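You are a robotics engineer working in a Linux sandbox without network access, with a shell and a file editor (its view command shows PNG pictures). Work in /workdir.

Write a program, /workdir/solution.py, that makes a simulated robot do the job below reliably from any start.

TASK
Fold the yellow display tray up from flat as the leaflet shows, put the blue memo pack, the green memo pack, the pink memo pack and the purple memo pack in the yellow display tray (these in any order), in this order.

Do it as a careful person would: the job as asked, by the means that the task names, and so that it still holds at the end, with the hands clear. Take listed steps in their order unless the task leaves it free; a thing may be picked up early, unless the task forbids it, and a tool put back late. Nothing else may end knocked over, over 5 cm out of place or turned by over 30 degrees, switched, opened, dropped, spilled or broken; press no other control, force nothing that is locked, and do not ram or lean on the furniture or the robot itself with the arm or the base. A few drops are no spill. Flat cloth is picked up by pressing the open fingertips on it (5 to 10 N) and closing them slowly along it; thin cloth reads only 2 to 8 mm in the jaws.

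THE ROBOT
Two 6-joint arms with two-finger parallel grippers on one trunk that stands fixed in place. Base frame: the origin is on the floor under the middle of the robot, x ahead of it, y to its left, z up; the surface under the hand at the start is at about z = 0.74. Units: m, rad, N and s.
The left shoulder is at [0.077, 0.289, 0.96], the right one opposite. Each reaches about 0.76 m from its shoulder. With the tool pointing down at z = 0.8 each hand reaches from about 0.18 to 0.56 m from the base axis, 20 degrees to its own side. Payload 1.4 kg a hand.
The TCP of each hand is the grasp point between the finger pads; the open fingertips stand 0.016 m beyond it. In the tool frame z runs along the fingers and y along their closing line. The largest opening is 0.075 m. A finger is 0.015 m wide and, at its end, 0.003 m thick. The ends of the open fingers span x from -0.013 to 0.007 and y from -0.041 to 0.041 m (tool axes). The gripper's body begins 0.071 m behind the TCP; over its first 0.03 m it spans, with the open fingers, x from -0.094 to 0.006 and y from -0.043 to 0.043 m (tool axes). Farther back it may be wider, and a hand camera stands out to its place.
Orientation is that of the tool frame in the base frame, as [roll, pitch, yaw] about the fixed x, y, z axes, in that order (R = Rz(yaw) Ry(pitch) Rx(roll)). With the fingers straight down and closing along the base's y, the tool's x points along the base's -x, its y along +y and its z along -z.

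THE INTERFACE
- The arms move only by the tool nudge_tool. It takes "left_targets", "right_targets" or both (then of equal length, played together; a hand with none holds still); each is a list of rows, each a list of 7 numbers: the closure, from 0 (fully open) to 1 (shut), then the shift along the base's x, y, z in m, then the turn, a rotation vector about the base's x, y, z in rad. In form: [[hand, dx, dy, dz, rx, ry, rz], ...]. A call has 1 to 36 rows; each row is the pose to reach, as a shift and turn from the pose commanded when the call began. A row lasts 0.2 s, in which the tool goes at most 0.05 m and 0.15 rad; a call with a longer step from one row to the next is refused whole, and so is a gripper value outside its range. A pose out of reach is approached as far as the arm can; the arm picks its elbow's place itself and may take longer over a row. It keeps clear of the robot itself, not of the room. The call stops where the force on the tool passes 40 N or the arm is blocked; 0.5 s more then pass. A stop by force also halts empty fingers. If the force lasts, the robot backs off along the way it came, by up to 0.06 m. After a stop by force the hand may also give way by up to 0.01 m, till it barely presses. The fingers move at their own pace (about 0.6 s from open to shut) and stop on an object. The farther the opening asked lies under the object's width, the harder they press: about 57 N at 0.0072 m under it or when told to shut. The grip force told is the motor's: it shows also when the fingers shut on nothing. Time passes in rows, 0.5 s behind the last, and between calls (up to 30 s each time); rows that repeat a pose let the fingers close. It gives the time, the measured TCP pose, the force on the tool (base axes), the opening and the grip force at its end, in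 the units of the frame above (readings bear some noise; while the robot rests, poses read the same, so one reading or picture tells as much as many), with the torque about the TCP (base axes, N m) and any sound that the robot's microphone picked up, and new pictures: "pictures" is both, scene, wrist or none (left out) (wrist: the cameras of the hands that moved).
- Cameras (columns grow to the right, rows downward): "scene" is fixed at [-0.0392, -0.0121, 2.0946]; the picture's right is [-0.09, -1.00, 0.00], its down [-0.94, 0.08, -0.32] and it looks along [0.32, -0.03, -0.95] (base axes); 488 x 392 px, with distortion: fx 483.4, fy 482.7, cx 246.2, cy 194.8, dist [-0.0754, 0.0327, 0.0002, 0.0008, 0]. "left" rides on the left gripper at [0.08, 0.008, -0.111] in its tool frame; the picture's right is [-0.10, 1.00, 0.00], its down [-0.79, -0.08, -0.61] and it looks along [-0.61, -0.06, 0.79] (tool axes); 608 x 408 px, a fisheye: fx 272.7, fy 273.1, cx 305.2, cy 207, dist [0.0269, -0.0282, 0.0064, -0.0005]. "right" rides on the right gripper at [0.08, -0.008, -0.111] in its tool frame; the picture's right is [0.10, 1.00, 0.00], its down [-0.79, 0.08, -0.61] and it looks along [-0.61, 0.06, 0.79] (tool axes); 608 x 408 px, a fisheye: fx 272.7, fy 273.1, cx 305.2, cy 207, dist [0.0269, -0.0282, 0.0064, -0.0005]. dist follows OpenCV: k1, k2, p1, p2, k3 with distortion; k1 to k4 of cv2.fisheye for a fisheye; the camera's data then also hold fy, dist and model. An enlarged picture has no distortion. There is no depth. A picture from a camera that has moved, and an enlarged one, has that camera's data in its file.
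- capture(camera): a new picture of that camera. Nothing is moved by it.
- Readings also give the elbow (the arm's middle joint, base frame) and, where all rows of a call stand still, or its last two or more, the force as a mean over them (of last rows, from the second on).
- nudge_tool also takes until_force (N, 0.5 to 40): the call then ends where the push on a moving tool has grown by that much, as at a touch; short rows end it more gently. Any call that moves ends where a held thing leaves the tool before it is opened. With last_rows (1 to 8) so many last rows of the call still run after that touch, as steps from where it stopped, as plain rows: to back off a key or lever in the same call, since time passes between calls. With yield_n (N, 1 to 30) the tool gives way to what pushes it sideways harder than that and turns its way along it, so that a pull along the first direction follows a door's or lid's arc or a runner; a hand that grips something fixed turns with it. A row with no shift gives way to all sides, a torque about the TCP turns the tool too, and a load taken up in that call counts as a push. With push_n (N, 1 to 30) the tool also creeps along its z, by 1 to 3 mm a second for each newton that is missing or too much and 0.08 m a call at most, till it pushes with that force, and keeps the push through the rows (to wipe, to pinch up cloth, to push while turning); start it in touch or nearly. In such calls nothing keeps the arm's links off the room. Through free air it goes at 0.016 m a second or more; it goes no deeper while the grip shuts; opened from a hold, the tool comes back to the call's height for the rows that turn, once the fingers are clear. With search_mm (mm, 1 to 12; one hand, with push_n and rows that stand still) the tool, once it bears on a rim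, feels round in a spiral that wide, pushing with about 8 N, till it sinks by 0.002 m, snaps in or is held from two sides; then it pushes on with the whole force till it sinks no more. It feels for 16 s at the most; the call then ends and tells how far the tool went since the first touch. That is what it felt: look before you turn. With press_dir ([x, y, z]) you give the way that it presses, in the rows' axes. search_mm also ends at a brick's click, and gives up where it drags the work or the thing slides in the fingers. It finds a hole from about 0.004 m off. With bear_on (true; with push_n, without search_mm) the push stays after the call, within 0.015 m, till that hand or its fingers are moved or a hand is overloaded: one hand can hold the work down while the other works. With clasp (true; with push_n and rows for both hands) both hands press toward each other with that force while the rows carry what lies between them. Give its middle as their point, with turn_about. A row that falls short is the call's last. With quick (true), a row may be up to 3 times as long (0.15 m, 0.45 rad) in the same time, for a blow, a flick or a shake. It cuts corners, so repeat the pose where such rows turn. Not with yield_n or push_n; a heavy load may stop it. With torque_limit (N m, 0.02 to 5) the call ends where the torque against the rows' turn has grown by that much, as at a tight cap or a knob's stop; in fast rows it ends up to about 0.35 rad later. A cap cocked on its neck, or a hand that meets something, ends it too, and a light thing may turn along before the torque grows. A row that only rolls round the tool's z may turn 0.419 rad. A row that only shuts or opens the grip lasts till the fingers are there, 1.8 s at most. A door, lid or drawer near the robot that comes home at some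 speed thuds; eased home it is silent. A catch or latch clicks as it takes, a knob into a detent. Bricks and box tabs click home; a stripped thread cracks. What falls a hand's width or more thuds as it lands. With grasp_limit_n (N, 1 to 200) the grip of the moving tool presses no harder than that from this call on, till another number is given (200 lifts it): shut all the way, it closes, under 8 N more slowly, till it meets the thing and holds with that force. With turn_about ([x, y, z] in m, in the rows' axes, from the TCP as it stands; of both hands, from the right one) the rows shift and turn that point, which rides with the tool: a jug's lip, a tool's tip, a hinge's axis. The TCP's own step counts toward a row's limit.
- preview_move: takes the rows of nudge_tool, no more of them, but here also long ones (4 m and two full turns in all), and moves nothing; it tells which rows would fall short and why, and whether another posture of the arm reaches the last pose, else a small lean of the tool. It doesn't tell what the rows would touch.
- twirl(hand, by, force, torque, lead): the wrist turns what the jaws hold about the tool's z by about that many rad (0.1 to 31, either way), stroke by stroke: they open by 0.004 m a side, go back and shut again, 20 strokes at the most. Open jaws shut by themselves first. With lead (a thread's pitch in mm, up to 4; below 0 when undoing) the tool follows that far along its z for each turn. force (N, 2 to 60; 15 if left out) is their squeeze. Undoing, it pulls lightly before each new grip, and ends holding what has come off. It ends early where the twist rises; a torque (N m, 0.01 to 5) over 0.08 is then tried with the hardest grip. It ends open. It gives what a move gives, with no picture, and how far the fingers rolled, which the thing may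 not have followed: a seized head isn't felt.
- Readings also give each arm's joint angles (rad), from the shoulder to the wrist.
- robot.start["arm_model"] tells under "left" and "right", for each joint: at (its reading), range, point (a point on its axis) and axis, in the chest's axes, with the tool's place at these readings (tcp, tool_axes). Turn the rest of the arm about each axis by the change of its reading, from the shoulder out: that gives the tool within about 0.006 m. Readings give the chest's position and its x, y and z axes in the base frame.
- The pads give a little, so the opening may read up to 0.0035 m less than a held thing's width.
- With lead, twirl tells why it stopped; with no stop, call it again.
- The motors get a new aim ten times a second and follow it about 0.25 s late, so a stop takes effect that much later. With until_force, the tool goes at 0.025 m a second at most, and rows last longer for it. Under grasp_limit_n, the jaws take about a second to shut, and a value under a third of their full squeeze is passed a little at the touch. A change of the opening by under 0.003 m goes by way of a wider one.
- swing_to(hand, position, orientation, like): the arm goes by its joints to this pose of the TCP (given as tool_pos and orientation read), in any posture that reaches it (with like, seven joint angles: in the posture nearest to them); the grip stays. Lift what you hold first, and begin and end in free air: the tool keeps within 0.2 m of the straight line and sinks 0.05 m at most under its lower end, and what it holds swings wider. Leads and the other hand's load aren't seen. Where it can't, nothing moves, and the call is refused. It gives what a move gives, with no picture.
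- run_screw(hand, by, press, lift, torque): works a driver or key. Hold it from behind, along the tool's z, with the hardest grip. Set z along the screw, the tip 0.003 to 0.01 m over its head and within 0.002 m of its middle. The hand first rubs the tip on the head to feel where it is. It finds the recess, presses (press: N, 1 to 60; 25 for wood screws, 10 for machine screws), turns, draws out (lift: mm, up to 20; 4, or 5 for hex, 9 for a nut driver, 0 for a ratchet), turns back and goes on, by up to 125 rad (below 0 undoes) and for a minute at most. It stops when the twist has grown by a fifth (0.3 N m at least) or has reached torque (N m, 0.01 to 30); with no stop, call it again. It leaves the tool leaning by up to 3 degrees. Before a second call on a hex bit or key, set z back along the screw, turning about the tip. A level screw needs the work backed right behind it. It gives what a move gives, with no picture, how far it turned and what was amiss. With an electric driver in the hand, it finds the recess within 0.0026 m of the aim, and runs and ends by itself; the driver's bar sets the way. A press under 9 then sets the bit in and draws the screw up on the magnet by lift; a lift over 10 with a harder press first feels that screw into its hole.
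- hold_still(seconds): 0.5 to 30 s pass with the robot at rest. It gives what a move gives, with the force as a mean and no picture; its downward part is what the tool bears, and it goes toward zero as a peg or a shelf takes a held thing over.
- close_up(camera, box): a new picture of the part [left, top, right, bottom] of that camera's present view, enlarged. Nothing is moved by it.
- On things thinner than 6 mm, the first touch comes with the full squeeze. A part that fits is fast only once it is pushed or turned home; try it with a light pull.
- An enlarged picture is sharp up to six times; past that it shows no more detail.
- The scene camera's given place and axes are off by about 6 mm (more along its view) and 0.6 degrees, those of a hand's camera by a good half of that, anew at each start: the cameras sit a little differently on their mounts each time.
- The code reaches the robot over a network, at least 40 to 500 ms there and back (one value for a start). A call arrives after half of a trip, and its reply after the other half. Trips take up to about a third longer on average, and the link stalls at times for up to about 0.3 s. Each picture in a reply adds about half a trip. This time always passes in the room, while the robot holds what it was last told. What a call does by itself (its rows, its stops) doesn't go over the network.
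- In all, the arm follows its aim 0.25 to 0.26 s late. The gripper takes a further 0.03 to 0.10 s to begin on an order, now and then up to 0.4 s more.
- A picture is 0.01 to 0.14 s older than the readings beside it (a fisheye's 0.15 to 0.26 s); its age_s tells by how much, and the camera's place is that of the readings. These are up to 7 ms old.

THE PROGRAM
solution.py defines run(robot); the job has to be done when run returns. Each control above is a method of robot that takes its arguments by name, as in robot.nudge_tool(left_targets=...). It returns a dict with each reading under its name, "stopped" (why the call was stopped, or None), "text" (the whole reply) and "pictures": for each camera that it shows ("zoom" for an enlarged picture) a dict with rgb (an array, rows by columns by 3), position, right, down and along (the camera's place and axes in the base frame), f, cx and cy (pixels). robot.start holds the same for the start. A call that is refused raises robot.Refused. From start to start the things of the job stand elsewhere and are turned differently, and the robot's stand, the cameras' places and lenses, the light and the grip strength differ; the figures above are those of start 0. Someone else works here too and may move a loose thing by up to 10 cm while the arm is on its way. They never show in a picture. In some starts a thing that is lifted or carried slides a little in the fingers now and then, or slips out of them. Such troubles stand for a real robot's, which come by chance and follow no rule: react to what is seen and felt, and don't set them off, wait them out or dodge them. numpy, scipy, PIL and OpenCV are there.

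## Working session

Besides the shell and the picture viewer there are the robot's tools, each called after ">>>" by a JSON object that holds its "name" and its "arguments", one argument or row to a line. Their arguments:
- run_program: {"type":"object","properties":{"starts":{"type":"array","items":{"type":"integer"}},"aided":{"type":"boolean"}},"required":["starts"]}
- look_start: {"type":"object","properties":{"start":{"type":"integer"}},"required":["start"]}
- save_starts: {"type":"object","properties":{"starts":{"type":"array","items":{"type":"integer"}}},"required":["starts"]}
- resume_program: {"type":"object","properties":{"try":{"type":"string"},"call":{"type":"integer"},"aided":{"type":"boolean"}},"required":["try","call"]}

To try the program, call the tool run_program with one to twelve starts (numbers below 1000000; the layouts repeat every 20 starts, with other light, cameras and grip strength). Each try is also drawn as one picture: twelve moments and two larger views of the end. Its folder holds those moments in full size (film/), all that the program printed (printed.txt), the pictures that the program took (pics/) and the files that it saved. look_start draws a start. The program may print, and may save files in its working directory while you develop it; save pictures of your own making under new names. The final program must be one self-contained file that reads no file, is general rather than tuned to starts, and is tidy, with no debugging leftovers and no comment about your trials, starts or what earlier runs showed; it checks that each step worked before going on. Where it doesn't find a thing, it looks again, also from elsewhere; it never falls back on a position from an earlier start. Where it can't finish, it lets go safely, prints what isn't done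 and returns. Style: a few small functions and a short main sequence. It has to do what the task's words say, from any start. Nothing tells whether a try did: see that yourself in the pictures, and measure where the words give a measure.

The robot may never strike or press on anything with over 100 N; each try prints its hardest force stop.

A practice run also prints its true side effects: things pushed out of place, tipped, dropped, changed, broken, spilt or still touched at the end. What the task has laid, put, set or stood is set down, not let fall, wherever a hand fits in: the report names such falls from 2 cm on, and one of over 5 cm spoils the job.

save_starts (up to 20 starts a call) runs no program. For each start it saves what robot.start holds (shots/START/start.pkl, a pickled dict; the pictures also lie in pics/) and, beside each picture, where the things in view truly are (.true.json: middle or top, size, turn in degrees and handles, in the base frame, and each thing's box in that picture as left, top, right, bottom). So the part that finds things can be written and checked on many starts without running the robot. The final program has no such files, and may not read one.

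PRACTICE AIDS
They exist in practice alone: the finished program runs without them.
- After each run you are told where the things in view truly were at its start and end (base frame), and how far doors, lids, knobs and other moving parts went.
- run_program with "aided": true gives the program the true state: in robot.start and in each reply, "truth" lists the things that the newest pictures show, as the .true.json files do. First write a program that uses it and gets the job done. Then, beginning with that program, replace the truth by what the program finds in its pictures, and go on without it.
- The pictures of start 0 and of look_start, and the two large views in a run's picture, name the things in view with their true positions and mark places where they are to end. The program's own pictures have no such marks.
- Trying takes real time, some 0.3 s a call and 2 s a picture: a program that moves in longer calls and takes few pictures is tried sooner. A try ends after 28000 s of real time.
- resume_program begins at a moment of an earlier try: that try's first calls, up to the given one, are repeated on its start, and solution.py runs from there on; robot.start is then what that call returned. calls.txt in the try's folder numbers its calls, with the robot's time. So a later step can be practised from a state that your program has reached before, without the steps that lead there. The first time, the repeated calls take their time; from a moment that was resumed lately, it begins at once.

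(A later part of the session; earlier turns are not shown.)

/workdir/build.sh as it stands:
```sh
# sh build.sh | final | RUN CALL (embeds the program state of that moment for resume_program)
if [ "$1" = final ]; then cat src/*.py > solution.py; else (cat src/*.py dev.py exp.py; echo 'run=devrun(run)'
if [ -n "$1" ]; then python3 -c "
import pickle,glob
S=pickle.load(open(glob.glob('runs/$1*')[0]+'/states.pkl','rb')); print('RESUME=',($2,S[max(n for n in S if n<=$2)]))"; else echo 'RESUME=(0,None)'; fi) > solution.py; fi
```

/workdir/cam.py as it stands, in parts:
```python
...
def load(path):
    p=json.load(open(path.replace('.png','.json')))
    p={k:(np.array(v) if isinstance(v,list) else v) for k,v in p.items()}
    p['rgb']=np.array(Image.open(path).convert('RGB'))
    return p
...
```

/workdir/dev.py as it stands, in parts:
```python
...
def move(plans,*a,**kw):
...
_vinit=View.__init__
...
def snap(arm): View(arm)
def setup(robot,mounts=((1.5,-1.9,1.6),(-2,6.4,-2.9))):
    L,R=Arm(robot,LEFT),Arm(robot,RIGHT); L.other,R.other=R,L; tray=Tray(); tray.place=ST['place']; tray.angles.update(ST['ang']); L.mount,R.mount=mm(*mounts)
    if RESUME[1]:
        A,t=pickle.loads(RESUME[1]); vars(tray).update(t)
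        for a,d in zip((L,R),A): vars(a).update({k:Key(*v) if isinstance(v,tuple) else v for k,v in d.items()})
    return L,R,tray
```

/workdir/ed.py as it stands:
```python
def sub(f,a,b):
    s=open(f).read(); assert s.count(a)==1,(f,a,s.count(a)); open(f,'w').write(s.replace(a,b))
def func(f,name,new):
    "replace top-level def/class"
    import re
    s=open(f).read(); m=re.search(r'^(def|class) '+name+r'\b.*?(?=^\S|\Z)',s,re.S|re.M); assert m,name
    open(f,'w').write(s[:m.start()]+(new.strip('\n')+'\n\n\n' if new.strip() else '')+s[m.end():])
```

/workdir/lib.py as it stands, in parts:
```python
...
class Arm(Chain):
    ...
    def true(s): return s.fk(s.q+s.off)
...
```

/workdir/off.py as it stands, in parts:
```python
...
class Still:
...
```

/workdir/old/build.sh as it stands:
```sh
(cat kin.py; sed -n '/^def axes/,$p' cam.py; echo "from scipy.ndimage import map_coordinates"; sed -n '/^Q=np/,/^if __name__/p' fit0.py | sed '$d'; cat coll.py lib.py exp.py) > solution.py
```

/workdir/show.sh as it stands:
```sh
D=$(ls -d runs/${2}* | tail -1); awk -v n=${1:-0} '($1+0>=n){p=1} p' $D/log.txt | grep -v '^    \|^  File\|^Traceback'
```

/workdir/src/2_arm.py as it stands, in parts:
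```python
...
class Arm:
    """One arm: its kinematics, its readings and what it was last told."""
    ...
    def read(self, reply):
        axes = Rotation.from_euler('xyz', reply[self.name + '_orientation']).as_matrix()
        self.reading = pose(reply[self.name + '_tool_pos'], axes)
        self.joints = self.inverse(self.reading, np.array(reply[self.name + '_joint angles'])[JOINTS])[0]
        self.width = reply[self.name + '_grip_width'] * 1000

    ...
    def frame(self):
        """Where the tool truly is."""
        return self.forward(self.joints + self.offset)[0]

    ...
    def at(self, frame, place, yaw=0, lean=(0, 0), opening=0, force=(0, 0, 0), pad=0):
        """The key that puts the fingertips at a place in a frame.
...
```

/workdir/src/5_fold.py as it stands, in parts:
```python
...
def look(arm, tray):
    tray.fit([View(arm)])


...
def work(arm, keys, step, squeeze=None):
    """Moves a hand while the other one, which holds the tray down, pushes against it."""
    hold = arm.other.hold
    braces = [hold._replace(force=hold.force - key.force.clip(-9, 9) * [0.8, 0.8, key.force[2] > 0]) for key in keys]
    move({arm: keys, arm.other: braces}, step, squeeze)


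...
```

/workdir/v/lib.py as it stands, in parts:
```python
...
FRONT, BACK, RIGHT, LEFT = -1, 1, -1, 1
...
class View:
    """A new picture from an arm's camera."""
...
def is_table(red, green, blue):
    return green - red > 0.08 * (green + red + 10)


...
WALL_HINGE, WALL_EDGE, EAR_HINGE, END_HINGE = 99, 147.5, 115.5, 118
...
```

>>> {"name": "run_program", "arguments": {
  "starts": [10],
  "aided": true
}}

```text
start 10: the program ran to its end; ended at 295 s after 125 calls; force stops 0; side effects: display back is still touched; picture: runs/044_start10/film.png
truly, at the start (base frame, m): yellow display tray middle [0.407, -0.028, 0.741], turned -75.0 degrees; blue memo pack middle [0.265, 0.334, 0.754], turned 126.0 degrees; yellow display tray inside top [0.411, -0.027, 0.743], turned -75.0 degrees; green memo pack middle [0.515, 0.284, 0.754], turned 143.0 degrees; pink memo pack middle [0.274, -0.313, 0.754], turned -170.0 degrees; purple memo pack middle [0.532, -0.32, 0.754], turned -156.0 degrees; yellow display tray front wall middle [0.288, -0.06, 0.741], turned to 0.0 degrees (shut 90.0, open 0.0); yellow display tray right front ear middle [0.331, -0.214, 0.741], turned to 0.0 degrees (shut 90.0, open 0.0); yellow display tray left front ear middle [0.249, 0.095, 0.741], turned to 0.0 degrees (shut 90.0, open 0.0); yellow display tray right outer wall middle [0.444, -0.166, 0.741], turned to 0.0 degrees (shut 90.0, open 0.0); yellow display tray right wall top middle [0.451, -0.192, 0.741], turned to 0.0 degrees (shut 90.0, open 0.0); yellow display tray left outer wall middle [0.371, 0.109, 0.741], turned to 0.0 degrees (shut 90.0, open 0.0); yellow display tray left wall top middle [0.364, 0.136, 0.741], turned to 0.0 degrees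 (shut 90.0, open 0.0); yellow display tray right inner wall middle [0.458, -0.218, 0.741], turned to 0.0 degrees (shut 90.0, open 0.0); yellow display tray left inner wall middle [0.357, 0.162, 0.741], turned to 0.0 degrees (shut 90.0, open 0.0); yellow display tray back wall middle [0.526, 0.004, 0.741], turned to 0.0 degrees (shut 90.0, open 0.0)
truly, at the end (base frame, m): yellow display tray middle [0.345, 0.006, 0.741], turned -91.0 degrees; blue memo pack middle [0.265, 0.334, 0.754], turned 126.0 degrees; yellow display tray inside top [0.349, 0.006, 0.743], turned -91.0 degrees; green memo pack middle [0.515, 0.284, 0.754], turned 143.0 degrees; pink memo pack middle [0.274, -0.313, 0.754], turned -170.0 degrees; purple memo pack middle [0.532, -0.32, 0.754], turned -156.0 degrees; yellow display tray back wall middle [0.445, 0.004, 0.766], turned to 88.0 degrees (shut 90.0, open 0.0); yellow display tray left back ear middle [0.446, 0.164, 0.764], turned to 0.0 degrees (shut 90.0, open 0.0); yellow display tray left outer wall middle [0.346, 0.148, 0.742], turned to 0.1 degrees (shut 90.0, open 0.0); yellow display tray right inner wall middle [0.343, -0.118, 0.794], turned to 50.8 degrees (shut 90.0, open 0.0); yellow display tray right wall top middle [0.343, -0.141, 0.783], turned to 57.5 degrees (shut 90.0, open 0.0); yellow display tray left wall top middle [0.347, 0.175, 0.742], turned to -0.0 degrees (shut 90.0, open 0.0); yellow display tray right front ear middle [0.287, -0.113, 0.768], turned to 83.9 degrees (shut 90.0, open 0.0); yellow display tray right outer wall middle [0.343, -0.128, 0.761], turned to 51.8 degrees (shut 90.0, open 0.0); yellow display tray left inner wall middle [0.347, 0.202, 0.742], turned to -0.0 degrees (shut 90.0, open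 0.0); yellow display tray front wall middle [0.243, 0.007, 0.766], turned to 84.4 degrees (shut 90.0, open 0.0)
truly, parts that move: yellow display tray front wall turns from 90 (shut) to 0 (open) degrees: 0 at the start, 0 to 135.3 on the way, 84.4 at the end; yellow display tray right front ear turns from 90 (shut) to 0 (open) degrees: 0 at the start, -15.6 to 150.7 on the way, 83.9 at the end; yellow display tray left front ear turns from 90 (shut) to 0 (open) degrees: 0 at the start, -15.6 to 0 on the way, -15.6 at the end; yellow display tray right outer wall turns from 90 (shut) to 0 (open) degrees: 0 at the start, 0 to 90.8 on the way, 51.8 at the end; yellow display tray right wall top turns from 90 (shut) to 0 (open) degrees: 0 at the start, -0.2 to 99.7 on the way, 57.5 at the end; yellow display tray left outer wall turns from 90 (shut) to 0 (open) degrees: 0 at the start, 0 to 0.2 on the way, 0.1 at the end; yellow display tray left wall top turns from 90 (shut) to 0 (open) degrees: 0 at the start, 0 to 0 on the way, -0 at the end; yellow display tray right inner wall turns from 90 (shut) to 0 (open) degrees: 0 at the start, 0 to 92.6 on the way, 50.8 at the end
```

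```bash
cd /workdir && sh show.sh 92 | sed 's/lfe=-1[0-9] //' | cut -c1-200
```

```text
92 raise_flap:592 R[48 -220 20] e[-2 1 -0] F[-0 -0 2] w40.0 L[98 58 47] e[-2 -1 -0] F[-1 1 -3] w1.9 T[349 3 -1] z18 t9 fw=79 rfe=83 bw=80 rbe=82
93 raise_flap:593 R[47 -191 30] e[-3 -3 -4] F[4 -2 -3] w40.0 T[349 3 -1] z18 t9 fw=79 rfe=83 rO=4 rT=2 bw=80 rbe=82
94 raise_flap:594 R[48 -80 96] e[-2 3 3] F[-5 -5 1] w40.2 T[342 7 -1] fw=79 rfe=91 rO=91 rT=10 rI=8 bw=87 rbe=90
95 raise_flap:595 R[49 -203 133] e[-1 0 1] F[-1 1 -2] w40.0 T[342 7 -1] fw=79 rfe=83 rO=46 bw=87 rbe=85
96 roll_flap:614 R[0 -233 55] e[0 -1 1] F[-0 1 3] w61.9 T[343 7 -1] fw=79 rfe=83 rO=46 bw=87 rbe=85
   fit [97] r 156 145 d [5.8 -1.7 -0.2] [345 -1 -1] fw=75 rfe=82 rO=48 bw=88 rbe=85 off [-0.3 -0.2 -0.2 0.8 2.1 2.3]
98 roll_flap:617 R[0 -198 62] e[0 8 7] F[4 -1 -1] w61.9 T[343 7 -1] fw=79 rfe=83 rO=54 bw=87 rbe=86
99 roll_flap:617 R[-3 -172 74] e[-3 6 1] F[-1 -2 -3] w61.9 T[342 6 -1] fw=79 rfe=85 rO=71 rT=2 rI=2 bw=87 rbe=88
100 roll_flap:617 R[-2 -142 79] e[-1 4 1] F[-1 -2 -2] w61.9 T[342 6 -1] fw=79 rfe=90 rO=89 rT=4 rI=3 bw=87 rbe=90
101 roll_flap:617 R[-2 -127 73] e[-2 -2 0] F[-5 -4 3] w61.8 T[342 7 -1] fw=79 rfe=92 rO=91 rT=14 rI=12 bw=87 rbe=92
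102 roll_flap:617 R[-1 -113 63] e[-1 -1 1] F[-4 -5 5] w61.9 T[343 7 -1] fw=80 rfe=94 rO=91 rT=40 rI=13 bw=87 rbe=94
103 roll_flap:617 R[-1 -105 49] e[-1 -0 0] F[-4 -2 5] w58.7 T[343 7 -1] fw=84 rfe=95 rO=90 rT=72 rI=10 bw=88 rbe=90
104 roll_flap:617 R[-1 -103 36] e[-1 -0 2] F[-4 -4 5] w50.3 T[343 7 -1] fw=86 rfe=91 rO=91 rT=99 rI=11 bw=88 rbe=90
105 roll_flap:617 R[-1 -101 30] e[-1 5 6] F[-4 -3 7] w41.5 T[343 6 -1] fw=86 rfe=91 rO=91 rT=100 rI=26 bw=88 rbe=90
106 roll_flap:618 R[3 -97 20] e[3 12 6] F[1 4 1] w42.0 T[344 5 0] z1 t0 fw=86 rfe=90 rO=90 rT=99 rI=33 bw=88 rbe=90
108 roll_flap:621 R[3 -103 19] e[2 6 5] F[-0 2 4] w30.1 T[344 6 -1] fw=86 rfe=90 rO=90 rT=99 rI=47 bw=88 rbe=90
  !! 109 nudge_tool ['stopped in row 4 (right hand): the held thing left the tool; the commanded pose is now the measured one']
110 roll_flap:621 R[2 -108 18] e[2 4 4] F[1 2 3] w21.7 T[344 6 -1] fw=86 rfe=90 rO=89 rT=94 rI=66 bw=88 rbe=90
111 roll_flap:621 R[3 -106 18] e[3 6 4] F[1 -1 7] w19.1 T[344 6 -1] fw=86 rfe=90 rO=89 rT=88 rI=74 bw=88 rbe=90
112 roll_flap:621 R[4 -109 18] e[4 5 4] F[-1 -2 8] w16.6 T[344 6 -1] fw=86 rfe=90 rO=90 rT=80 rI=87 bw=88 rbe=90
113 roll_flap:621 R[3 -107 18] e[3 6 4] F[2 -1 8] w15.8 T[344 6 -1] fw=86 rfe=90 rO=90 rT=77 rI=91 bw=88 rbe=90
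114 roll_flap:621 R[3 -107 18] e[3 6 4] F[2 -1 9] w15.3 T[344 6 -1] fw=86 rfe=90 rO=90 rT=76 rI=93 bw=88 rbe=90
115 roll_flap:622 R[-1 -116 79] e[-1 -2 -1] F[-1 -1 -0] w0.0 T[345 5 -1] fw=84 rfe=84 rO=52 rT=58 rI=51 bw=88 rbe=87
   fit [116] r 109 102 d [-3.1 -4.4 0.8] [347 2 -1] fw=79 rfe=82 rO=90 rT=90 rI=90 bw=88 rbe=85 off [-0.4 -0.4 -0.2 1 2.3 2.2]
117 roll_flap:626 R[-2 -113 54] e[-2 -0 4] F[-1 -0 5] w0.0 T[345 6 -1] fw=86 rfe=85 rO=52 rT=64 rI=56 bw=88 rbe=87
118 roll_flap:626 R[-2 -114 53] e[-2 -1 2] F[2 1 11] w0.0 T[345 6 -1] fw=86 rfe=86 rO=52 rT=64 rI=57 bw=88 rbe=87
119 roll_flap:626 R[-2 -114 52] e[-2 -1 2] F[1 -0 17] w0.0 T[345 6 -1] fw=87 rfe=86 rO=52 rT=64 rI=57 bw=88 rbe=87
120 roll_flap:626 R[-2 -114 51] e[-2 -1 1] F[0 0 24] w0.0 T[345 6 -1] fw=87 rfe=86 rO=53 rT=64 rI=57 bw=88 rbe=87
122 roll_flap:628 R[-2 -116 99] e[-2 -3 -1] F[0 -1 -3] w0.0 T[345 6 -1] fw=87 rfe=84 rO=52 rT=58 rI=51 bw=88 rbe=87
123 survey:747 R[-21 -172 170] e[-1 -2 -0] F[4 3 -0] w75.0 T[345 6 -1] fw=87 rfe=84 rO=52 rT=58 rI=51 bw=88 rbe=87
   fit [124] r 207 155 d [-0.3 16.4 -1.5] [346 -11 -1] fw=78 rfe=83 rO=89 rT=90 rI=90 bw=89 rbe=87 off [0.2 -0.1 -0.2 0.8 2.2 2.3]
```

```bash
cd /workdir && cat > exp.py <<'EOF'
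def run(robot):
    L,R,tray=setup(robot); arms=L,R; arm=R
    def key(inward, z, opening, lean=0, force=(0, 0), pad=0):
        return arm.at(tray.frame(), (0, inward - END_HINGE, z), 0, (0, -lean), opening, (0, *force), pad)
    work(arm, [key(18, 24, 46), key(18, 7, 46, 0, (0,-4))], 6)
    work(arm, [key(11, 8, 26)], 5)
    work(arm, [key(4, 9, 0, 0, (0,2))]*4, 5, 200)
    for w in (5,8.1): work(arm, [key(4, 7, w, 0, (0,-3))]*6, 5)
    work(arm, [key(4, 7, 11.2, 0, (0,-3))]*6, 5)
    work(arm, [key(4, 10, 14.5), key(4, 14, 40), key(4, 80, 40), key(5, 80, 0)], 8)
    tray.angles.update({(name, arm.side): 90 for name in ('outer', 'top', 'inner')})
    look(arm, tray)
    for press in (0, 5, 10, 20):
        move({arm: [key(5, 50, 0, 0, (0, -press))]}, 6)
    snap(arm)
    move({arm: [key(5, 50, 0), key(5, 100, 0)]}, 8)
EOF
sh build.sh 044 105
```

```text
(no output)
```

>>> {"name": "resume_program", "arguments": {
  "try": "044_start10",
  "call": 105,
  "aided": true
}}

```text
start 10: the program ran to its end; ended at 292 s after 17 calls; force stops 0; side effects: display back is still touched; display right side is still touched; display right inner is still touched; picture: runs/045_start10/film.png
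truly, at the start (base frame, m): yellow display tray middle [0.407, -0.028, 0.741], turned -75.0 degrees; blue memo pack middle [0.265, 0.334, 0.754], turned 126.0 degrees; yellow display tray inside top [0.411, -0.027, 0.743], turned -75.0 degrees; green memo pack middle [0.515, 0.284, 0.754], turned 143.0 degrees; pink memo pack middle [0.274, -0.313, 0.754], turned -170.0 degrees; purple memo pack middle [0.532, -0.32, 0.754], turned -156.0 degrees; yellow display tray front wall middle [0.288, -0.06, 0.741], turned to 0.0 degrees (shut 90.0, open 0.0); yellow display tray right front ear middle [0.331, -0.214, 0.741], turned to 0.0 degrees (shut 90.0, open 0.0); yellow display tray left front ear middle [0.249, 0.095, 0.741], turned to 0.0 degrees (shut 90.0, open 0.0); yellow display tray right outer wall middle [0.444, -0.166, 0.741], turned to 0.0 degrees (shut 90.0, open 0.0); yellow display tray right wall top middle [0.451, -0.192, 0.741], turned to 0.0 degrees (shut 90.0, open 0.0); yellow display tray left outer wall middle [0.371, 0.109, 0.741], turned to 0.0 degrees (shut 90.0, open 0.0); yellow display tray left wall top middle [0.364, 0.136, 0.741], turned to 0.0 degrees (shut 90.0, open 0.0); yellow display tray right inner wall middle [0.458, -0.218, 0.741], turned to 0.0 degrees (shut 90.0, open 0.0); yellow display tray left inner wall middle [0.357, 0.162, 0.741], turned to 0.0 degrees (shut 90.0, open 0.0); yellow display tray back wall middle [0.526, 0.004, 0.741], turned to 0.0 degrees (shut 90.0, open 0.0)
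truly, at the end (base frame, m): yellow display tray middle [0.33, -0.021, 0.783], turned -93.0 degrees; yellow display tray inside top [0.334, -0.021, 0.784], turned -93.0 degrees; green memo pack middle [0.515, 0.284, 0.754], turned 143.0 degrees; pink memo pack middle [0.274, -0.313, 0.754], turned -170.0 degrees; purple memo pack middle [0.532, -0.32, 0.754], turned -156.0 degrees; yellow display tray right outer wall middle [0.327, -0.136, 0.826], turned to 84.1 degrees (shut 90.0, open 0.0); yellow display tray right inner wall middle [0.33, -0.117, 0.84], turned to 128.0 degrees (shut 90.0, open 0.0); yellow display tray right wall top middle [0.33, -0.134, 0.853], turned to 2.5 degrees (shut 90.0, open 0.0); yellow display tray right back ear middle [0.38, -0.135, 0.816], turned to 89.7 degrees (shut 90.0, open 0.0); yellow display tray back wall middle [0.431, -0.024, 0.794], turned to 91.3 degrees (shut 90.0, open 0.0); yellow display tray right front ear middle [0.272, -0.126, 0.834], turned to 89.1 degrees (shut 90.0, open 0.0); yellow display tray left back ear middle [0.438, 0.133, 0.766], turned to 1.1 degrees (shut 90.0, open 0.0); yellow display tray left outer wall middle [0.338, 0.12, 0.76], turned to 2.4 degrees (shut 90.0, open 0.0); yellow display tray front wall middle [0.234, -0.009, 0.819], turned to 85.8 degrees (shut 90.0, open 0.0); yellow display tray left wall top middle [0.339, 0.147, 0.757], turned to 1.5 degrees (shut 90.0, open 0.0); yellow display tray left inner wall middle [0.341, 0.174, 0.755], turned to 1.1 degrees (shut 90.0, open 0.0)
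truly, parts that move: yellow display tray front wall turns from 90 (shut) to 0 (open) degrees: 0 at the start, 0 to 135.3 on the way, 85.8 at the end; yellow display tray right front ear turns from 90 (shut) to 0 (open) degrees: 0 at the start, -15.6 to 150.7 on the way, 89.1 at the end; yellow display tray left front ear turns from 90 (shut) to 0 (open) degrees: 0 at the start, -15.6 to 0 on the way, -15.6 at the end; yellow display tray right outer wall turns from 90 (shut) to 0 (open) degrees: 0 at the start, 0 to 90.8 on the way, 84.1 at the end; yellow display tray right wall top turns from 90 (shut) to 0 (open) degrees: 0 at the start, -0.2 to 99.7 on the way, 2.5 at the end; yellow display tray left outer wall turns from 90 (shut) to 0 (open) degrees: 0 at the start, 0 to 2.4 on the way, 2.4 at the end; yellow display tray left wall top turns from 90 (shut) to 0 (open) degrees: 0 at the start, 0 to 1.5 on the way, 1.5 at the end; yellow display tray right inner wall turns from 90 (shut) to 0 (open) degrees: 0 at the start, 0 to 129.2 on the way, 128 at the end
```

```bash
cd /workdir && sh show.sh 92 | sed 's/lfe=-1[0-9] //' | cut -c1-200
```

```text
109 run:748 R[2 -93 4] e[2 7 -3] F[1 1 5] w46.6 T[343 6 -1] fw=86 rfe=90 rO=90 rT=98 rI=29 bw=88 rbe=90
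110 run:749 R[3 -101 5] e[3 5 -3] F[4 2 -2] w32.9 T[343 6 -1] z1 t0 fw=86 rfe=89 rO=86 rT=31 rI=112 bw=88 rbe=89
111 run:750 R[3 -103 6] e[3 11 -3] F[5 5 -6] w31.6 T[342 5 -1] z1 t0 fw=86 rfe=89 rO=87 rT=24 rI=119 bw=88 rbe=90
112 run:751 R[3 -103 4] e[3 10 -3] F[2 4 5] w31.0 T[342 5 -1] z1 t0 fw=86 rfe=89 rO=87 rT=20 rI=124 bw=88 rbe=90
113 run:751 R[2 -104 5] e[2 10 -2] F[4 7 -3] w30.7 T[342 5 -1] fw=86 rfe=90 rO=87 rT=18 rI=125 bw=88 rbe=90
114 run:752 R[2 -104 5] e[2 9 -2] F[4 6 -2] w30.7 T[342 4 -1] fw=86 rfe=90 rO=88 rT=17 rI=126 bw=88 rbe=90
115 run:753 R[-1 -120 57] e[-1 -6 -23] F[-2 1 -10] w36.2 T[339 -17 -2] z32 t9 fw=86 rfe=89 rO=84 rT=5 rI=126 bw=91 rbe=90 lO=2
   fit [116] r 45 18 d [8.8 2.1 -0.4] [344 -2 -3] fw=73 rfe=82 rO=90 rT=90 rI=90 bw=87 rbe=85 off [-0.1 -0.2 -0.3 -0 2.7 1.7]
117 run:757 R[11 -113 44] e[10 0 -6] F[1 3 -1] w36.2 T[343 -10 -2] z26 t6 fw=86 rfe=89 rO=84 rT=4 rI=127 bw=91 rbe=90
118 run:757 R[10 -113 42] e[9 0 -8] F[4 6 -4] w35.8 T[342 -10 -2] z24 t6 fw=86 rfe=89 rO=84 rT=4 rI=128 bw=91 rbe=90
119 run:757 R[10 -113 42] e[9 0 -8] F[0 3 -4] w35.8 T[342 -10 -2] z24 t6 fw=86 rfe=89 rO=84 rT=4 rI=128 bw=91 rbe=90
120 run:757 R[12 -111 35] e[11 2 -14] F[-0 3 0] w35.5 T[343 -7 -2] z21 t5 fw=86 rfe=89 rO=85 rT=3 rI=129 bw=91 rbe=90
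122 run:759 R[-2 -122 69] e[-2 -8 -31] F[1 3 -16] w36.3 T[330 -21 -3] z42 t12 fw=86 rfe=89 rO=84 rT=2 rI=128 bw=91 rbe=90 lO=2
```

```bash
cd /workdir && python3 - <<'EOF'
from ed import *
sub('exp.py',"""    work(arm, [key(18, 24, 46), key(18, 7, 46, 0, (0,-4))], 6)
    work(arm, [key(11, 8, 26)], 5)
""","""    work(arm, [key(14, 20, 32, 0, (0,-5)), key(10, 16, 24, 0, (0,-4))], 4)
    work(arm, [key(12, 10, 29, 0, (0,-5))]*3, 5)
""")
EOF
sh build.sh 044 105
```

```text
(no output)
```

>>> {"name": "resume_program", "arguments": {
  "try": "044_start10",
  "call": 105,
  "aided": true
}}

```text
start 10: the program ran to its end; ended at 292 s after 17 calls; force stops 0; side effects: display back is still touched; picture: runs/046_start10/film.png
truly, at the start (base frame, m): yellow display tray middle [0.407, -0.028, 0.741], turned -75.0 degrees; blue memo pack middle [0.265, 0.334, 0.754], turned 126.0 degrees; yellow display tray inside top [0.411, -0.027, 0.743], turned -75.0 degrees; green memo pack middle [0.515, 0.284, 0.754], turned 143.0 degrees; pink memo pack middle [0.274, -0.313, 0.754], turned -170.0 degrees; purple memo pack middle [0.532, -0.32, 0.754], turned -156.0 degrees; yellow display tray front wall middle [0.288, -0.06, 0.741], turned to 0.0 degrees (shut 90.0, open 0.0); yellow display tray right front ear middle [0.331, -0.214, 0.741], turned to 0.0 degrees (shut 90.0, open 0.0); yellow display tray left front ear middle [0.249, 0.095, 0.741], turned to 0.0 degrees (shut 90.0, open 0.0); yellow display tray right outer wall middle [0.444, -0.166, 0.741], turned to 0.0 degrees (shut 90.0, open 0.0); yellow display tray right wall top middle [0.451, -0.192, 0.741], turned to 0.0 degrees (shut 90.0, open 0.0); yellow display tray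 left outer wall middle [0.371, 0.109, 0.741], turned to 0.0 degrees (shut 90.0, open 0.0); yellow display tray left wall top middle [0.364, 0.136, 0.741], turned to 0.0 degrees (shut 90.0, open 0.0); yellow display tray right inner wall middle [0.458, -0.218, 0.741], turned to 0.0 degrees (shut 90.0, open 0.0); yellow display tray left inner wall middle [0.357, 0.162, 0.741], turned to 0.0 degrees (shut 90.0, open 0.0); yellow display tray back wall middle [0.526, 0.004, 0.741], turned to 0.0 degrees (shut 90.0, open 0.0)
truly, at the end (base frame, m): yellow display tray middle [0.343, 0.007, 0.741], turned -91.0 degrees; blue memo pack middle [0.265, 0.334, 0.754], turned 126.0 degrees; yellow display tray inside top [0.347, 0.007, 0.743], turned -91.0 degrees; green memo pack middle [0.515, 0.284, 0.754], turned 143.0 degrees; pink memo pack middle [0.274, -0.313, 0.754], turned -170.0 degrees; purple memo pack middle [0.532, -0.32, 0.754], turned -156.0 degrees; yellow display tray back wall middle [0.443, 0.005, 0.766], turned to 87.8 degrees (shut 90.0, open 0.0); yellow display tray right wall top middle [0.341, -0.108, 0.79], turned to 87.7 degrees (shut 90.0, open 0.0); yellow display tray right inner wall middle [0.341, -0.104, 0.766], turned to 91.5 degrees (shut 90.0, open 0.0); yellow display tray right outer wall middle [0.341, -0.112, 0.766], turned to 89.4 degrees (shut 90.0, open 0.0); yellow display tray left back ear middle [0.446, 0.165, 0.764], turned to 0.0 degrees (shut 90.0, open 0.0); yellow display tray right back ear middle [0.396, -0.109, 0.766], turned to 89.7 degrees (shut 90.0, open 0.0); yellow display tray right front ear middle [0.285, -0.107, 0.768], turned to 89.7 degrees (shut 90.0, open 0.0); yellow display tray left outer wall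 middle [0.346, 0.149, 0.742], turned to 0.1 degrees (shut 90.0, open 0.0); yellow display tray left wall top middle [0.347, 0.177, 0.742], turned to -0.0 degrees (shut 90.0, open 0.0); yellow display tray left inner wall middle [0.347, 0.204, 0.742], turned to -0.0 degrees (shut 90.0, open 0.0)
truly, parts that move: yellow display tray front wall turns from 90 (shut) to 0 (open) degrees: 0 at the start, 0 to 86.4 on the way, 85.5 at the end; yellow display tray right front ear turns from 90 (shut) to 0 (open) degrees: 0 at the start, 0 to 90.7 on the way, 89.7 at the end; yellow display tray left front ear turns from 90 (shut) to 0 (open) degrees: 0 at the start, 0 to 0 on the way, 0 at the end; yellow display tray right outer wall turns from 90 (shut) to 0 (open) degrees: 0 at the start, 0 to 90.6 on the way, 89.4 at the end; yellow display tray right wall top turns from 90 (shut) to 0 (open) degrees: 0 at the start, 0 to 99.7 on the way, 87.7 at the end; yellow display tray left outer wall turns from 90 (shut) to 0 (open) degrees: 0 at the start, 0 to 0.2 on the way, 0.1 at the end; yellow display tray left wall top turns from 90 (shut) to 0 (open) degrees: 0 at the start, 0 to 0 on the way, -0 at the end; yellow display tray right inner wall turns from 90 (shut) to 0 (open) degrees: 0 at the start, 0 to 109.6 on the way, 91.5 at the end
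```

```bash
cd /workdir && sh show.sh 92 | sed 's/lfe=-1[0-9] //' | cut -c1-200
```

```text
109 run:748 R[1 -106 18] e[1 2 2] F[-1 2 7] w24.1 T[343 6 -1] fw=86 rfe=90 rO=90 rT=99 rI=55 bw=88 rbe=90
110 run:749 R[3 -102 4] e[2 4 -6] F[1 2 6] w29.3 T[343 6 -1] fw=86 rfe=90 rO=88 rT=92 rI=63 bw=88 rbe=90
111 run:750 R[3 -110 6] e[3 4 -3] F[6 4 -5] w8.5 T[343 7 -1] z1 t0 fw=86 rfe=90 rO=90 rT=70 rI=110 bw=88 rbe=90
112 run:751 R[3 -112 5] e[3 2 -2] F[2 3 6] w8.5 T[343 7 -1] fw=86 rfe=90 rO=90 rT=71 rI=110 bw=88 rbe=90
113 run:751 R[2 -112 6] e[2 2 -1] F[4 4 -1] w8.4 T[343 7 -1] fw=86 rfe=90 rO=90 rT=71 rI=110 bw=88 rbe=90
114 run:752 R[2 -113 5] e[2 1 -2] F[2 4 -2] w11.5 T[343 7 -1] fw=86 rfe=90 rO=90 rT=76 rI=104 bw=88 rbe=90
115 run:753 R[-3 -113 79] e[-3 0 -1] F[-4 -2 -0] w0.0 T[343 7 -1] fw=86 rfe=90 rO=90 rT=78 rI=101 bw=88 rbe=90
   fit [116] r 152 141 d [0.8 -4.4 -0.3] [346 1 -1] fw=81 rfe=82 rO=90 rT=90 rI=90 bw=89 rbe=85 off [-0.4 -0.2 -0.2 0.7 2.7 2.1]
117 run:757 R[-1 -113 53] e[-1 -0 3] F[1 -1 3] w0.0 T[343 7 -1] fw=86 rfe=90 rO=90 rT=80 rI=99 bw=88 rbe=90
  !! 118 nudge_tool ['heard: click, click']
118 run:757 R[-0 -114 52] e[-0 -1 2] F[-0 -1 12] w0.0 T[343 7 -1] fw=86 rfe=90 rO=90 rT=80 rI=98 bw=88 rbe=90
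119 run:757 R[-1 -113 52] e[-1 -0 2] F[-3 -4 13] w0.0 T[343 7 -1] fw=86 rfe=90 rO=90 rT=80 rI=98 bw=88 rbe=90
120 run:757 R[-1 -113 50] e[-1 -0 -0] F[2 -1 23] w0.0 T[343 7 -1] fw=86 rfe=90 rO=90 rT=87 rI=92 bw=88 rbe=90
122 run:759 R[-1 -115 99] e[-1 -2 -1] F[-0 -1 -2] w0.0 T[343 7 -1] fw=86 rfe=90 rO=89 rT=88 rI=92 bw=88 rbe=90
```

```bash
cd /workdir
python3 - <<'EOF'
import json,numpy as np
for n in range(20):
    T={}
    for c in('scene','left','right'):
        for t in json.load(open(f'shots/{n}/pics/000_{c}.true.json'))['things']: T[t['name']]=t
    if n==0: print([k for k in T if 'tray' not in k], T['blue memo pack'])
    f=lambda t:f"{t['centre'][0]*100:3.0f},{t['centre'][1]*100:3.0f},{t['yaw']%180:3.0f}"
    print(n,f(T['yellow display tray']),'|',' | '.join(f(T[c+' memo pack']) if c+' memo pack' in T else '-' for c in('blue','green','pink','purple')),{tuple(np.round(np.array(t['size'])*1e3).astype(int).tolist()) for k,t in T.items() if 'pack' in k and 'goal' not in k})
EOF
```

```text
['blue memo pack', 'green memo pack', 'pink memo pack', 'purple memo pack'] {'name': 'blue memo pack', 'centre': [0.377, 0.279, 0.754], 'size': [0.056, 0.085, 0.027], 'yaw': 156.0, 'tilt': 0, 'foot_top_z': [0.74, 0.767], 'box': [521, 131, 563, 188]}
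0  37, -2,110 |  38, 28,156 |  50, 32, 52 |  26,-34,105 |  37,-42, 13 {(56, 85, 27)}
1  36, -4, 94 |  30, 30,113 |  55, 33, 66 |  32,-34, 38 |  49,-34,156 {(56, 85, 27)}
2  41, -0, 81 |  43, 38, 82 |  43, 30, 82 |  42,-31, 18 |  71,-20, 66 {(56, 85, 27)}
3  36,-11,103 |  44, 34, 69 |  56, 21, 79 |  33,-44, 32 |  62,-41, 26 {(56, 85, 27)}
4  38, -7, 73 |  28, 21, 75 |  46, 23,141 |  33,-47, 42 |  49,-46, 49 {(56, 85, 27)}
5  34,-10, 80 |  25, 25, 79 |  43, 32,159 |  26,-43,124 |  45,-44, 73 {(56, 85, 27)}
6  41,-18,113 |  42, 20,139 |  63, 21, 36 |  51,-47,  4 |  70,-43, 37 {(56, 85, 27)}
7  35,  2, 94 |  24, 40,123 |  46, 38, 33 |  39,-23, 97 |  54,-30,164 {(56, 85, 27)}
8  36, 12,105 |  37, 44, 48 |  60, 38,149 |  27,-27, 52 |  64,-26, 21 {(56, 85, 27)}
9  33, 11, 76 |  38, 40, 33 |  58, 33, 83 |  27,-27, 38 |  49,-35,  5 {(56, 85, 27)}
10  41, -3,105 |  26, 33,126 |  52, 28,143 |  27,-31, 10 |  53,-32, 24 {(56, 85, 27)}
11  39,  1,117 |  36, 35, 82 |  52, 36, 28 |  29,-35,134 |  44,-42, 76 {(56, 85, 27)}
12  38,-12, 91 |  45, 15,177 |  29, 35,168 |  27,-50, 90 |  42,-50, 31 {(56, 85, 27)}
13  34,-10, 87 |  22, 25,117 |  41, 22, 27 |  25,-36, 63 |  51,-39,173 {(56, 85, 27)}
14  37, -5, 94 |  23, 26,170 |  36, 27,179 |  38,-48, 68 |  21,-38,129 {(56, 85, 27)}
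15  37, 12, 74 |  30, 44, 66 |  45, 39, 63 |  25,-26, 97 |  52,-21, 27 {(56, 85, 27)}
16  45,  5, 70 |  39, 40,148 |  57, 36,176 |  42,-29,175 |  60,-35, 61 {(56, 85, 27)}
17  31,-12, 71 |  26, 22, 46 |  36, 19,175 |  24,-52,124 |  47,-49,102 {(56, 85, 27)}
18  47,-10,118 |  42, 28,158 |  67, 28, 83 |  43,-41, 18 |  59,-46, 29 {(56, 85, 27)}
19  38, -8, 94 |  28, 22, 19 |  38, 37,137 |  29,-39,143 |  45,-40,109 {(56, 85, 27)}
```

>>> {"name": "save_starts", "arguments": {
  "starts": [20,21,22,23,24,25,26,27,28,29,30,31,32,33,34,35,36,37,38,39]
}}

```text
shots/20: start.pkl, pics/000_scene.true.json, pics/000_right.true.json, pics/000_left.true.json
shots/21: start.pkl, pics/000_scene.true.json, pics/000_right.true.json, pics/000_left.true.json
shots/22: start.pkl, pics/000_scene.true.json, pics/000_right.true.json, pics/000_left.true.json
shots/23: start.pkl, pics/000_scene.true.json, pics/000_right.true.json, pics/000_left.true.json
shots/24: start.pkl, pics/000_scene.true.json, pics/000_right.true.json, pics/000_left.true.json
shots/25: start.pkl, pics/000_scene.true.json, pics/000_right.true.json, pics/000_left.true.json
shots/26: start.pkl, pics/000_scene.true.json, pics/000_right.true.json, pics/000_left.true.json
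shots/27: start.pkl, pics/000_scene.true.json, pics/000_right.true.json, pics/000_left.true.json
shots/28: start.pkl, pics/000_scene.true.json, pics/000_right.true.json, pics/000_left.true.json
shots/29: start.pkl, pics/000_scene.true.json, pics/000_right.true.json, pics/000_left.true.json
shots/30: start.pkl, pics/000_scene.true.json, pics/000_right.true.json, pics/000_left.true.json
shots/31: start.pkl, pics/000_scene.true.json, pics/000_right.true.json, pics/000_left.true.json
shots/32: start.pkl, pics/000_scene.true.json, pics/000_right.true.json, pics/000_left.true.json
shots/33: start.pkl, pics/000_scene.true.json, pics/000_right.true.json, pics/000_left.true.json
shots/34: start.pkl, pics/000_scene.true.json, pics/000_right.true.json, pics/000_left.true.json
shots/35: start.pkl, pics/000_scene.true.json, pics/000_right.true.json, pics/000_left.true.json
shots/36: start.pkl, pics/000_scene.true.json, pics/000_right.true.json, pics/000_left.true.json
shots/37: start.pkl, pics/000_scene.true.json, pics/000_right.true.json, pics/000_left.true.json
shots/38: start.pkl, pics/000_scene.true.json, pics/000_right.true.json, pics/000_left.true.json
shots/39: start.pkl, pics/000_scene.true.json, pics/000_right.true.json, pics/000_left.true.json
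```

>>> {"name": "save_starts", "arguments": {
  "starts": [40,41,42,43,44,45,46,47,48,49,50,51,52,53,54,55,56,57,58,59]
}}

```text
shots/40: start.pkl, pics/000_scene.true.json, pics/000_right.true.json, pics/000_left.true.json
shots/41: start.pkl, pics/000_scene.true.json, pics/000_right.true.json, pics/000_left.true.json
shots/42: start.pkl, pics/000_scene.true.json, pics/000_right.true.json, pics/000_left.true.json
shots/43: start.pkl, pics/000_scene.true.json, pics/000_right.true.json, pics/000_left.true.json
shots/44: start.pkl, pics/000_scene.true.json, pics/000_right.true.json, pics/000_left.true.json
shots/45: start.pkl, pics/000_scene.true.json, pics/000_right.true.json, pics/000_left.true.json
shots/46: start.pkl, pics/000_scene.true.json, pics/000_right.true.json, pics/000_left.true.json
shots/47: start.pkl, pics/000_scene.true.json, pics/000_right.true.json, pics/000_left.true.json
shots/48: start.pkl, pics/000_scene.true.json, pics/000_right.true.json, pics/000_left.true.json
shots/49: start.pkl, pics/000_scene.true.json, pics/000_right.true.json, pics/000_left.true.json
shots/50: start.pkl, pics/000_scene.true.json, pics/000_right.true.json, pics/000_left.true.json
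shots/51: start.pkl, pics/000_scene.true.json, pics/000_right.true.json, pics/000_left.true.json
shots/52: start.pkl, pics/000_scene.true.json, pics/000_right.true.json, pics/000_left.true.json
shots/53: start.pkl, pics/000_scene.true.json, pics/000_right.true.json, pics/000_left.true.json
shots/54: start.pkl, pics/000_scene.true.json, pics/000_right.true.json, pics/000_left.true.json
shots/55: start.pkl, pics/000_scene.true.json, pics/000_right.true.json, pics/000_left.true.json
shots/56: start.pkl, pics/000_scene.true.json, pics/000_right.true.json, pics/000_left.true.json
shots/57: start.pkl, pics/000_scene.true.json, pics/000_right.true.json, pics/000_left.true.json
shots/58: start.pkl, pics/000_scene.true.json, pics/000_right.true.json, pics/000_left.true.json
shots/59: start.pkl, pics/000_scene.true.json, pics/000_right.true.json, pics/000_left.true.json
```

```bash
cd /workdir && cat >> off.py <<'EOF'
def shot(n):
    r=Still(n); out=[]
    T={}
    for c in('scene','left','right'):
        for t in json.load(open(f'shots/{n}/pics/000_{c}.true.json'))['things']: T[t['name']]=t
    for a in(Arm(r,LEFT),Arm(r,RIGHT)):
        r.capture=lambda camera:r.start; v=View.__new__(View); _vinit(v,a); v.n=0; out.append(v)
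    return out,T
EOF
cat > v/t.py <<'EOF'
exec(open('off.py').read())
from PIL import Image
rows=[];S={}
for c,s in(('blue',0),('green',0),('pink',1),('purple',1)):
    R=[]
    for n in range(60):
        V,T=shot(n); v=V[s]; tt={t['name']:t for t in json.load(open(f'shots/{n}/pics/000_{v.arm.name}.true.json'))['things']}
        if c+' memo pack' not in tt: print('unseen',n,c); continue
        b=tt[c+' memo pack']['box']; x,y=(b[0]+b[2])//2,(b[1]+b[3])//2
        R.append(np.pad(v.rgb,((50,50),(50,50),(0,0)))[y+5:y+95,x+5:x+95].astype(np.uint8))
    R=R[::2][:28]; R+=[R[0]*0]*(28-len(R)); rows+=[np.hstack(R[:14]),np.hstack(R[14:])]
Image.fromarray(np.vstack(rows)).save('v/a.png')
EOF
python3 v/t.py
```

```text
Traceback (most recent call last):
  File "/workdir/v/t.py", line 9, in <module>
    b=tt[c+' memo pack']['box']; x,y=(b[0]+b[2])//2,(b[1]+b[3])//2
      ~~~~~~~~~~~~~~~~~~^^^^^^^
KeyError: 'box'
```

View /workdir/v/a.png

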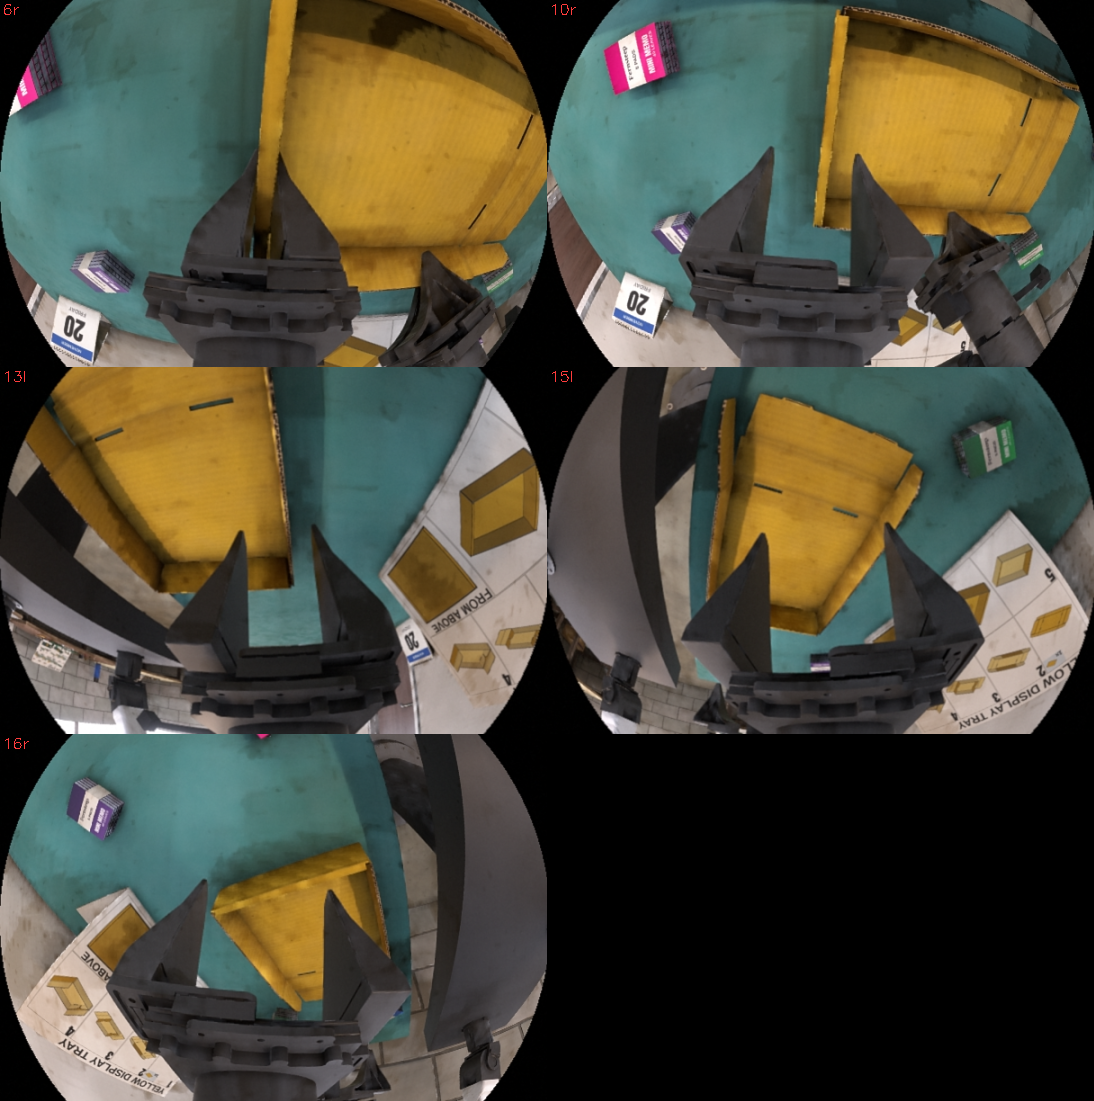

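```bash
cd /workdir && sed -i "s/if c+' memo pack' not in tt: print('unseen',n,c); continue/if 'box' not in tt.get(c+' memo pack',{}): print('unseen',n,c,end='; '); continue/" v/t.py && python3 v/t.py
```

```text
unseen 18 green; unseen 26 green; unseen 28 green; unseen 29 green; unseen 38 green; unseen 58 green; unseen 3 purple; unseen 6 purple; unseen 8 purple; unseen 23 purple; unseen 28 purple; unseen 48 purple; Traceback (most recent call last):
  File "/workdir/v/t.py", line 11, in <module>
    R=R[::2][:28]; R+=[R[0]*0]*(28-len(R)); rows+=[np.hstack(R[:14]),np.hstack(R[14:])]
                                                                     ~~~~~~~~~^^^^^^^^
    return _nx.concatenate(arrs, 1, dtype=dtype, casting=casting)
           ~~~~~~~~~~~~~~~^^^^^^^^^^^^^^^^^^^^^^^^^^^^^^^^^^^^^^^
ValueError: all the input array dimensions except for the concatenation axis must match exactly, but along dimension 0, the array at index 0 has size 90 and the array at index 10 has size 0
```

```bash
cd /workdir && sed -i "s|x,y=(b\[0\]+b\[2\])//2,(b\[1\]+b\[3\])//2|x,y=np.clip([(b[0]+b[2])//2,(b[1]+b[3])//2],0,[607,407])|" v/t.py && python3 v/t.py >/dev/null
```

```text
(no output)
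```

View /workdir/v/a.png

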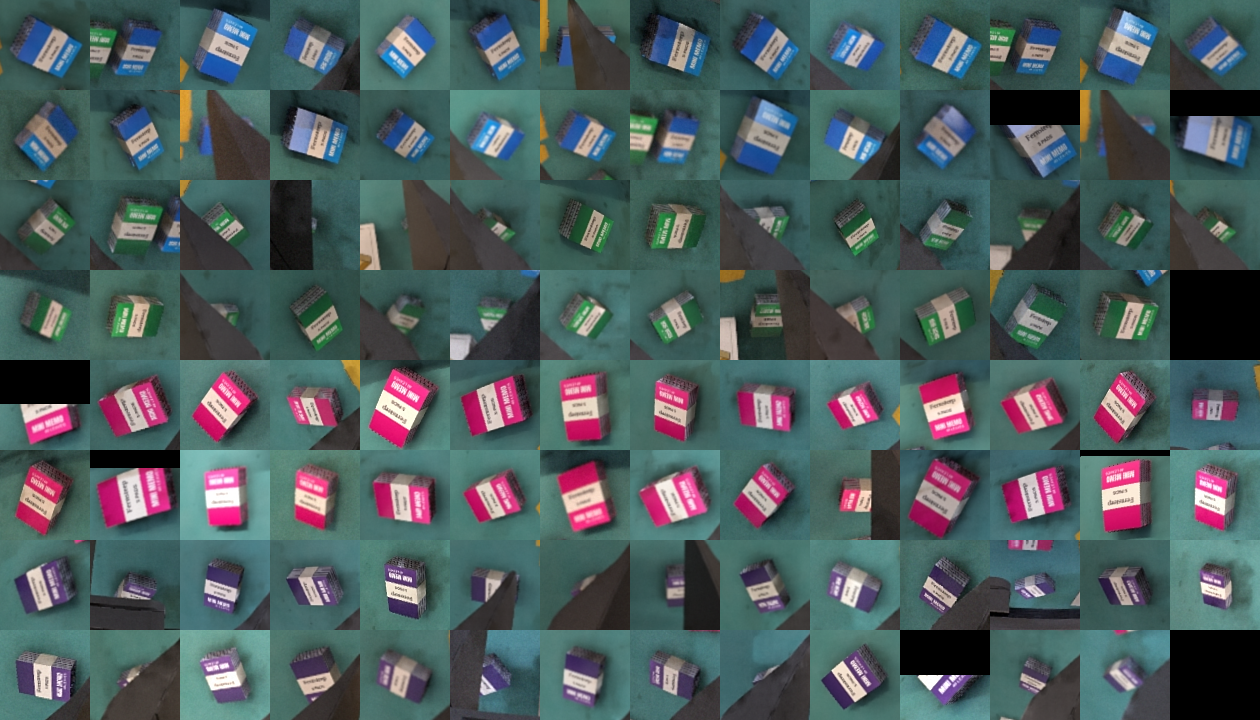

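```bash
cd /workdir && cat > v/t.py <<'EOF'
exec(open('off.py').read())
from PIL import Image
H=np.zeros((2,400,600,4)); meds=[]
for n in range(60):
    V,T=shot(n)
    for v in V:
        im=cv2.GaussianBlur(v.rgb,(0,0),0.8); ch=np.moveaxis(im,2,0); t=is_table(*ch)
        l=np.log((im[...,[0,2]]+3)/(im[...,[1]]+3)); m=np.median(l[t],0); meds.append(np.r_[m,np.median(ch[1][t])]); l=l-m
        tt=json.load(open(f'shots/{n}/pics/000_{v.arm.name}.true.json'))['things']; M=np.zeros(t.shape,bool)
        for q in tt:
            if 'pack' in q['name'] and 'box' in q: b=np.maximum(q['box'],0); M[b[1]:b[3],b[0]:b[2]]=1
        for k,S in enumerate((M,~M)):
            S=S&(im.max(2)>30); p=((l[S]+[1.0,1.4])*[150,140]).astype(int).clip(0,[599,399]); np.add.at(H[k],(p[:,1],p[:,0]),np.c_[im[S]/im[S].max(1)[:,None],np.ones(len(p))])
im=np.hstack([(255*h[...,:3]/(h[...,3:]+1e-6)*np.clip(np.log1p(h[...,3:])/k,0,1)).astype(np.uint8) for h,k in zip(H,(5,10))]).copy()
for o in(0,600):
    for a in np.arange(-1,3,.5): cv2.line(im,(o+int((a+1)*150),0),(o+int((a+1)*150),400),(70,70,70)); cv2.putText(im,str(a),(o+int((a+1)*150),10),0,.4,(255,255,255))
for a in np.arange(-1,1.5,.5): cv2.line(im,(0,int((a+1.4)*140)),(1200,int((a+1.4)*140)),(70,70,70)); cv2.putText(im,str(a),(0,int((a+1.4)*140)),0,.4,(255,255,255))
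Image.fromarray(im).save('v/a.png'); np.set_printoptions(precision=2); print(np.percentile(meds,[0,50,100],axis=0))
EOF
python3 v/t.py
```

```text
[[ -0.53  -0.11  74.38]
 [ -0.44  -0.04  99.98]
 [ -0.35   0.05 161.42]]
```

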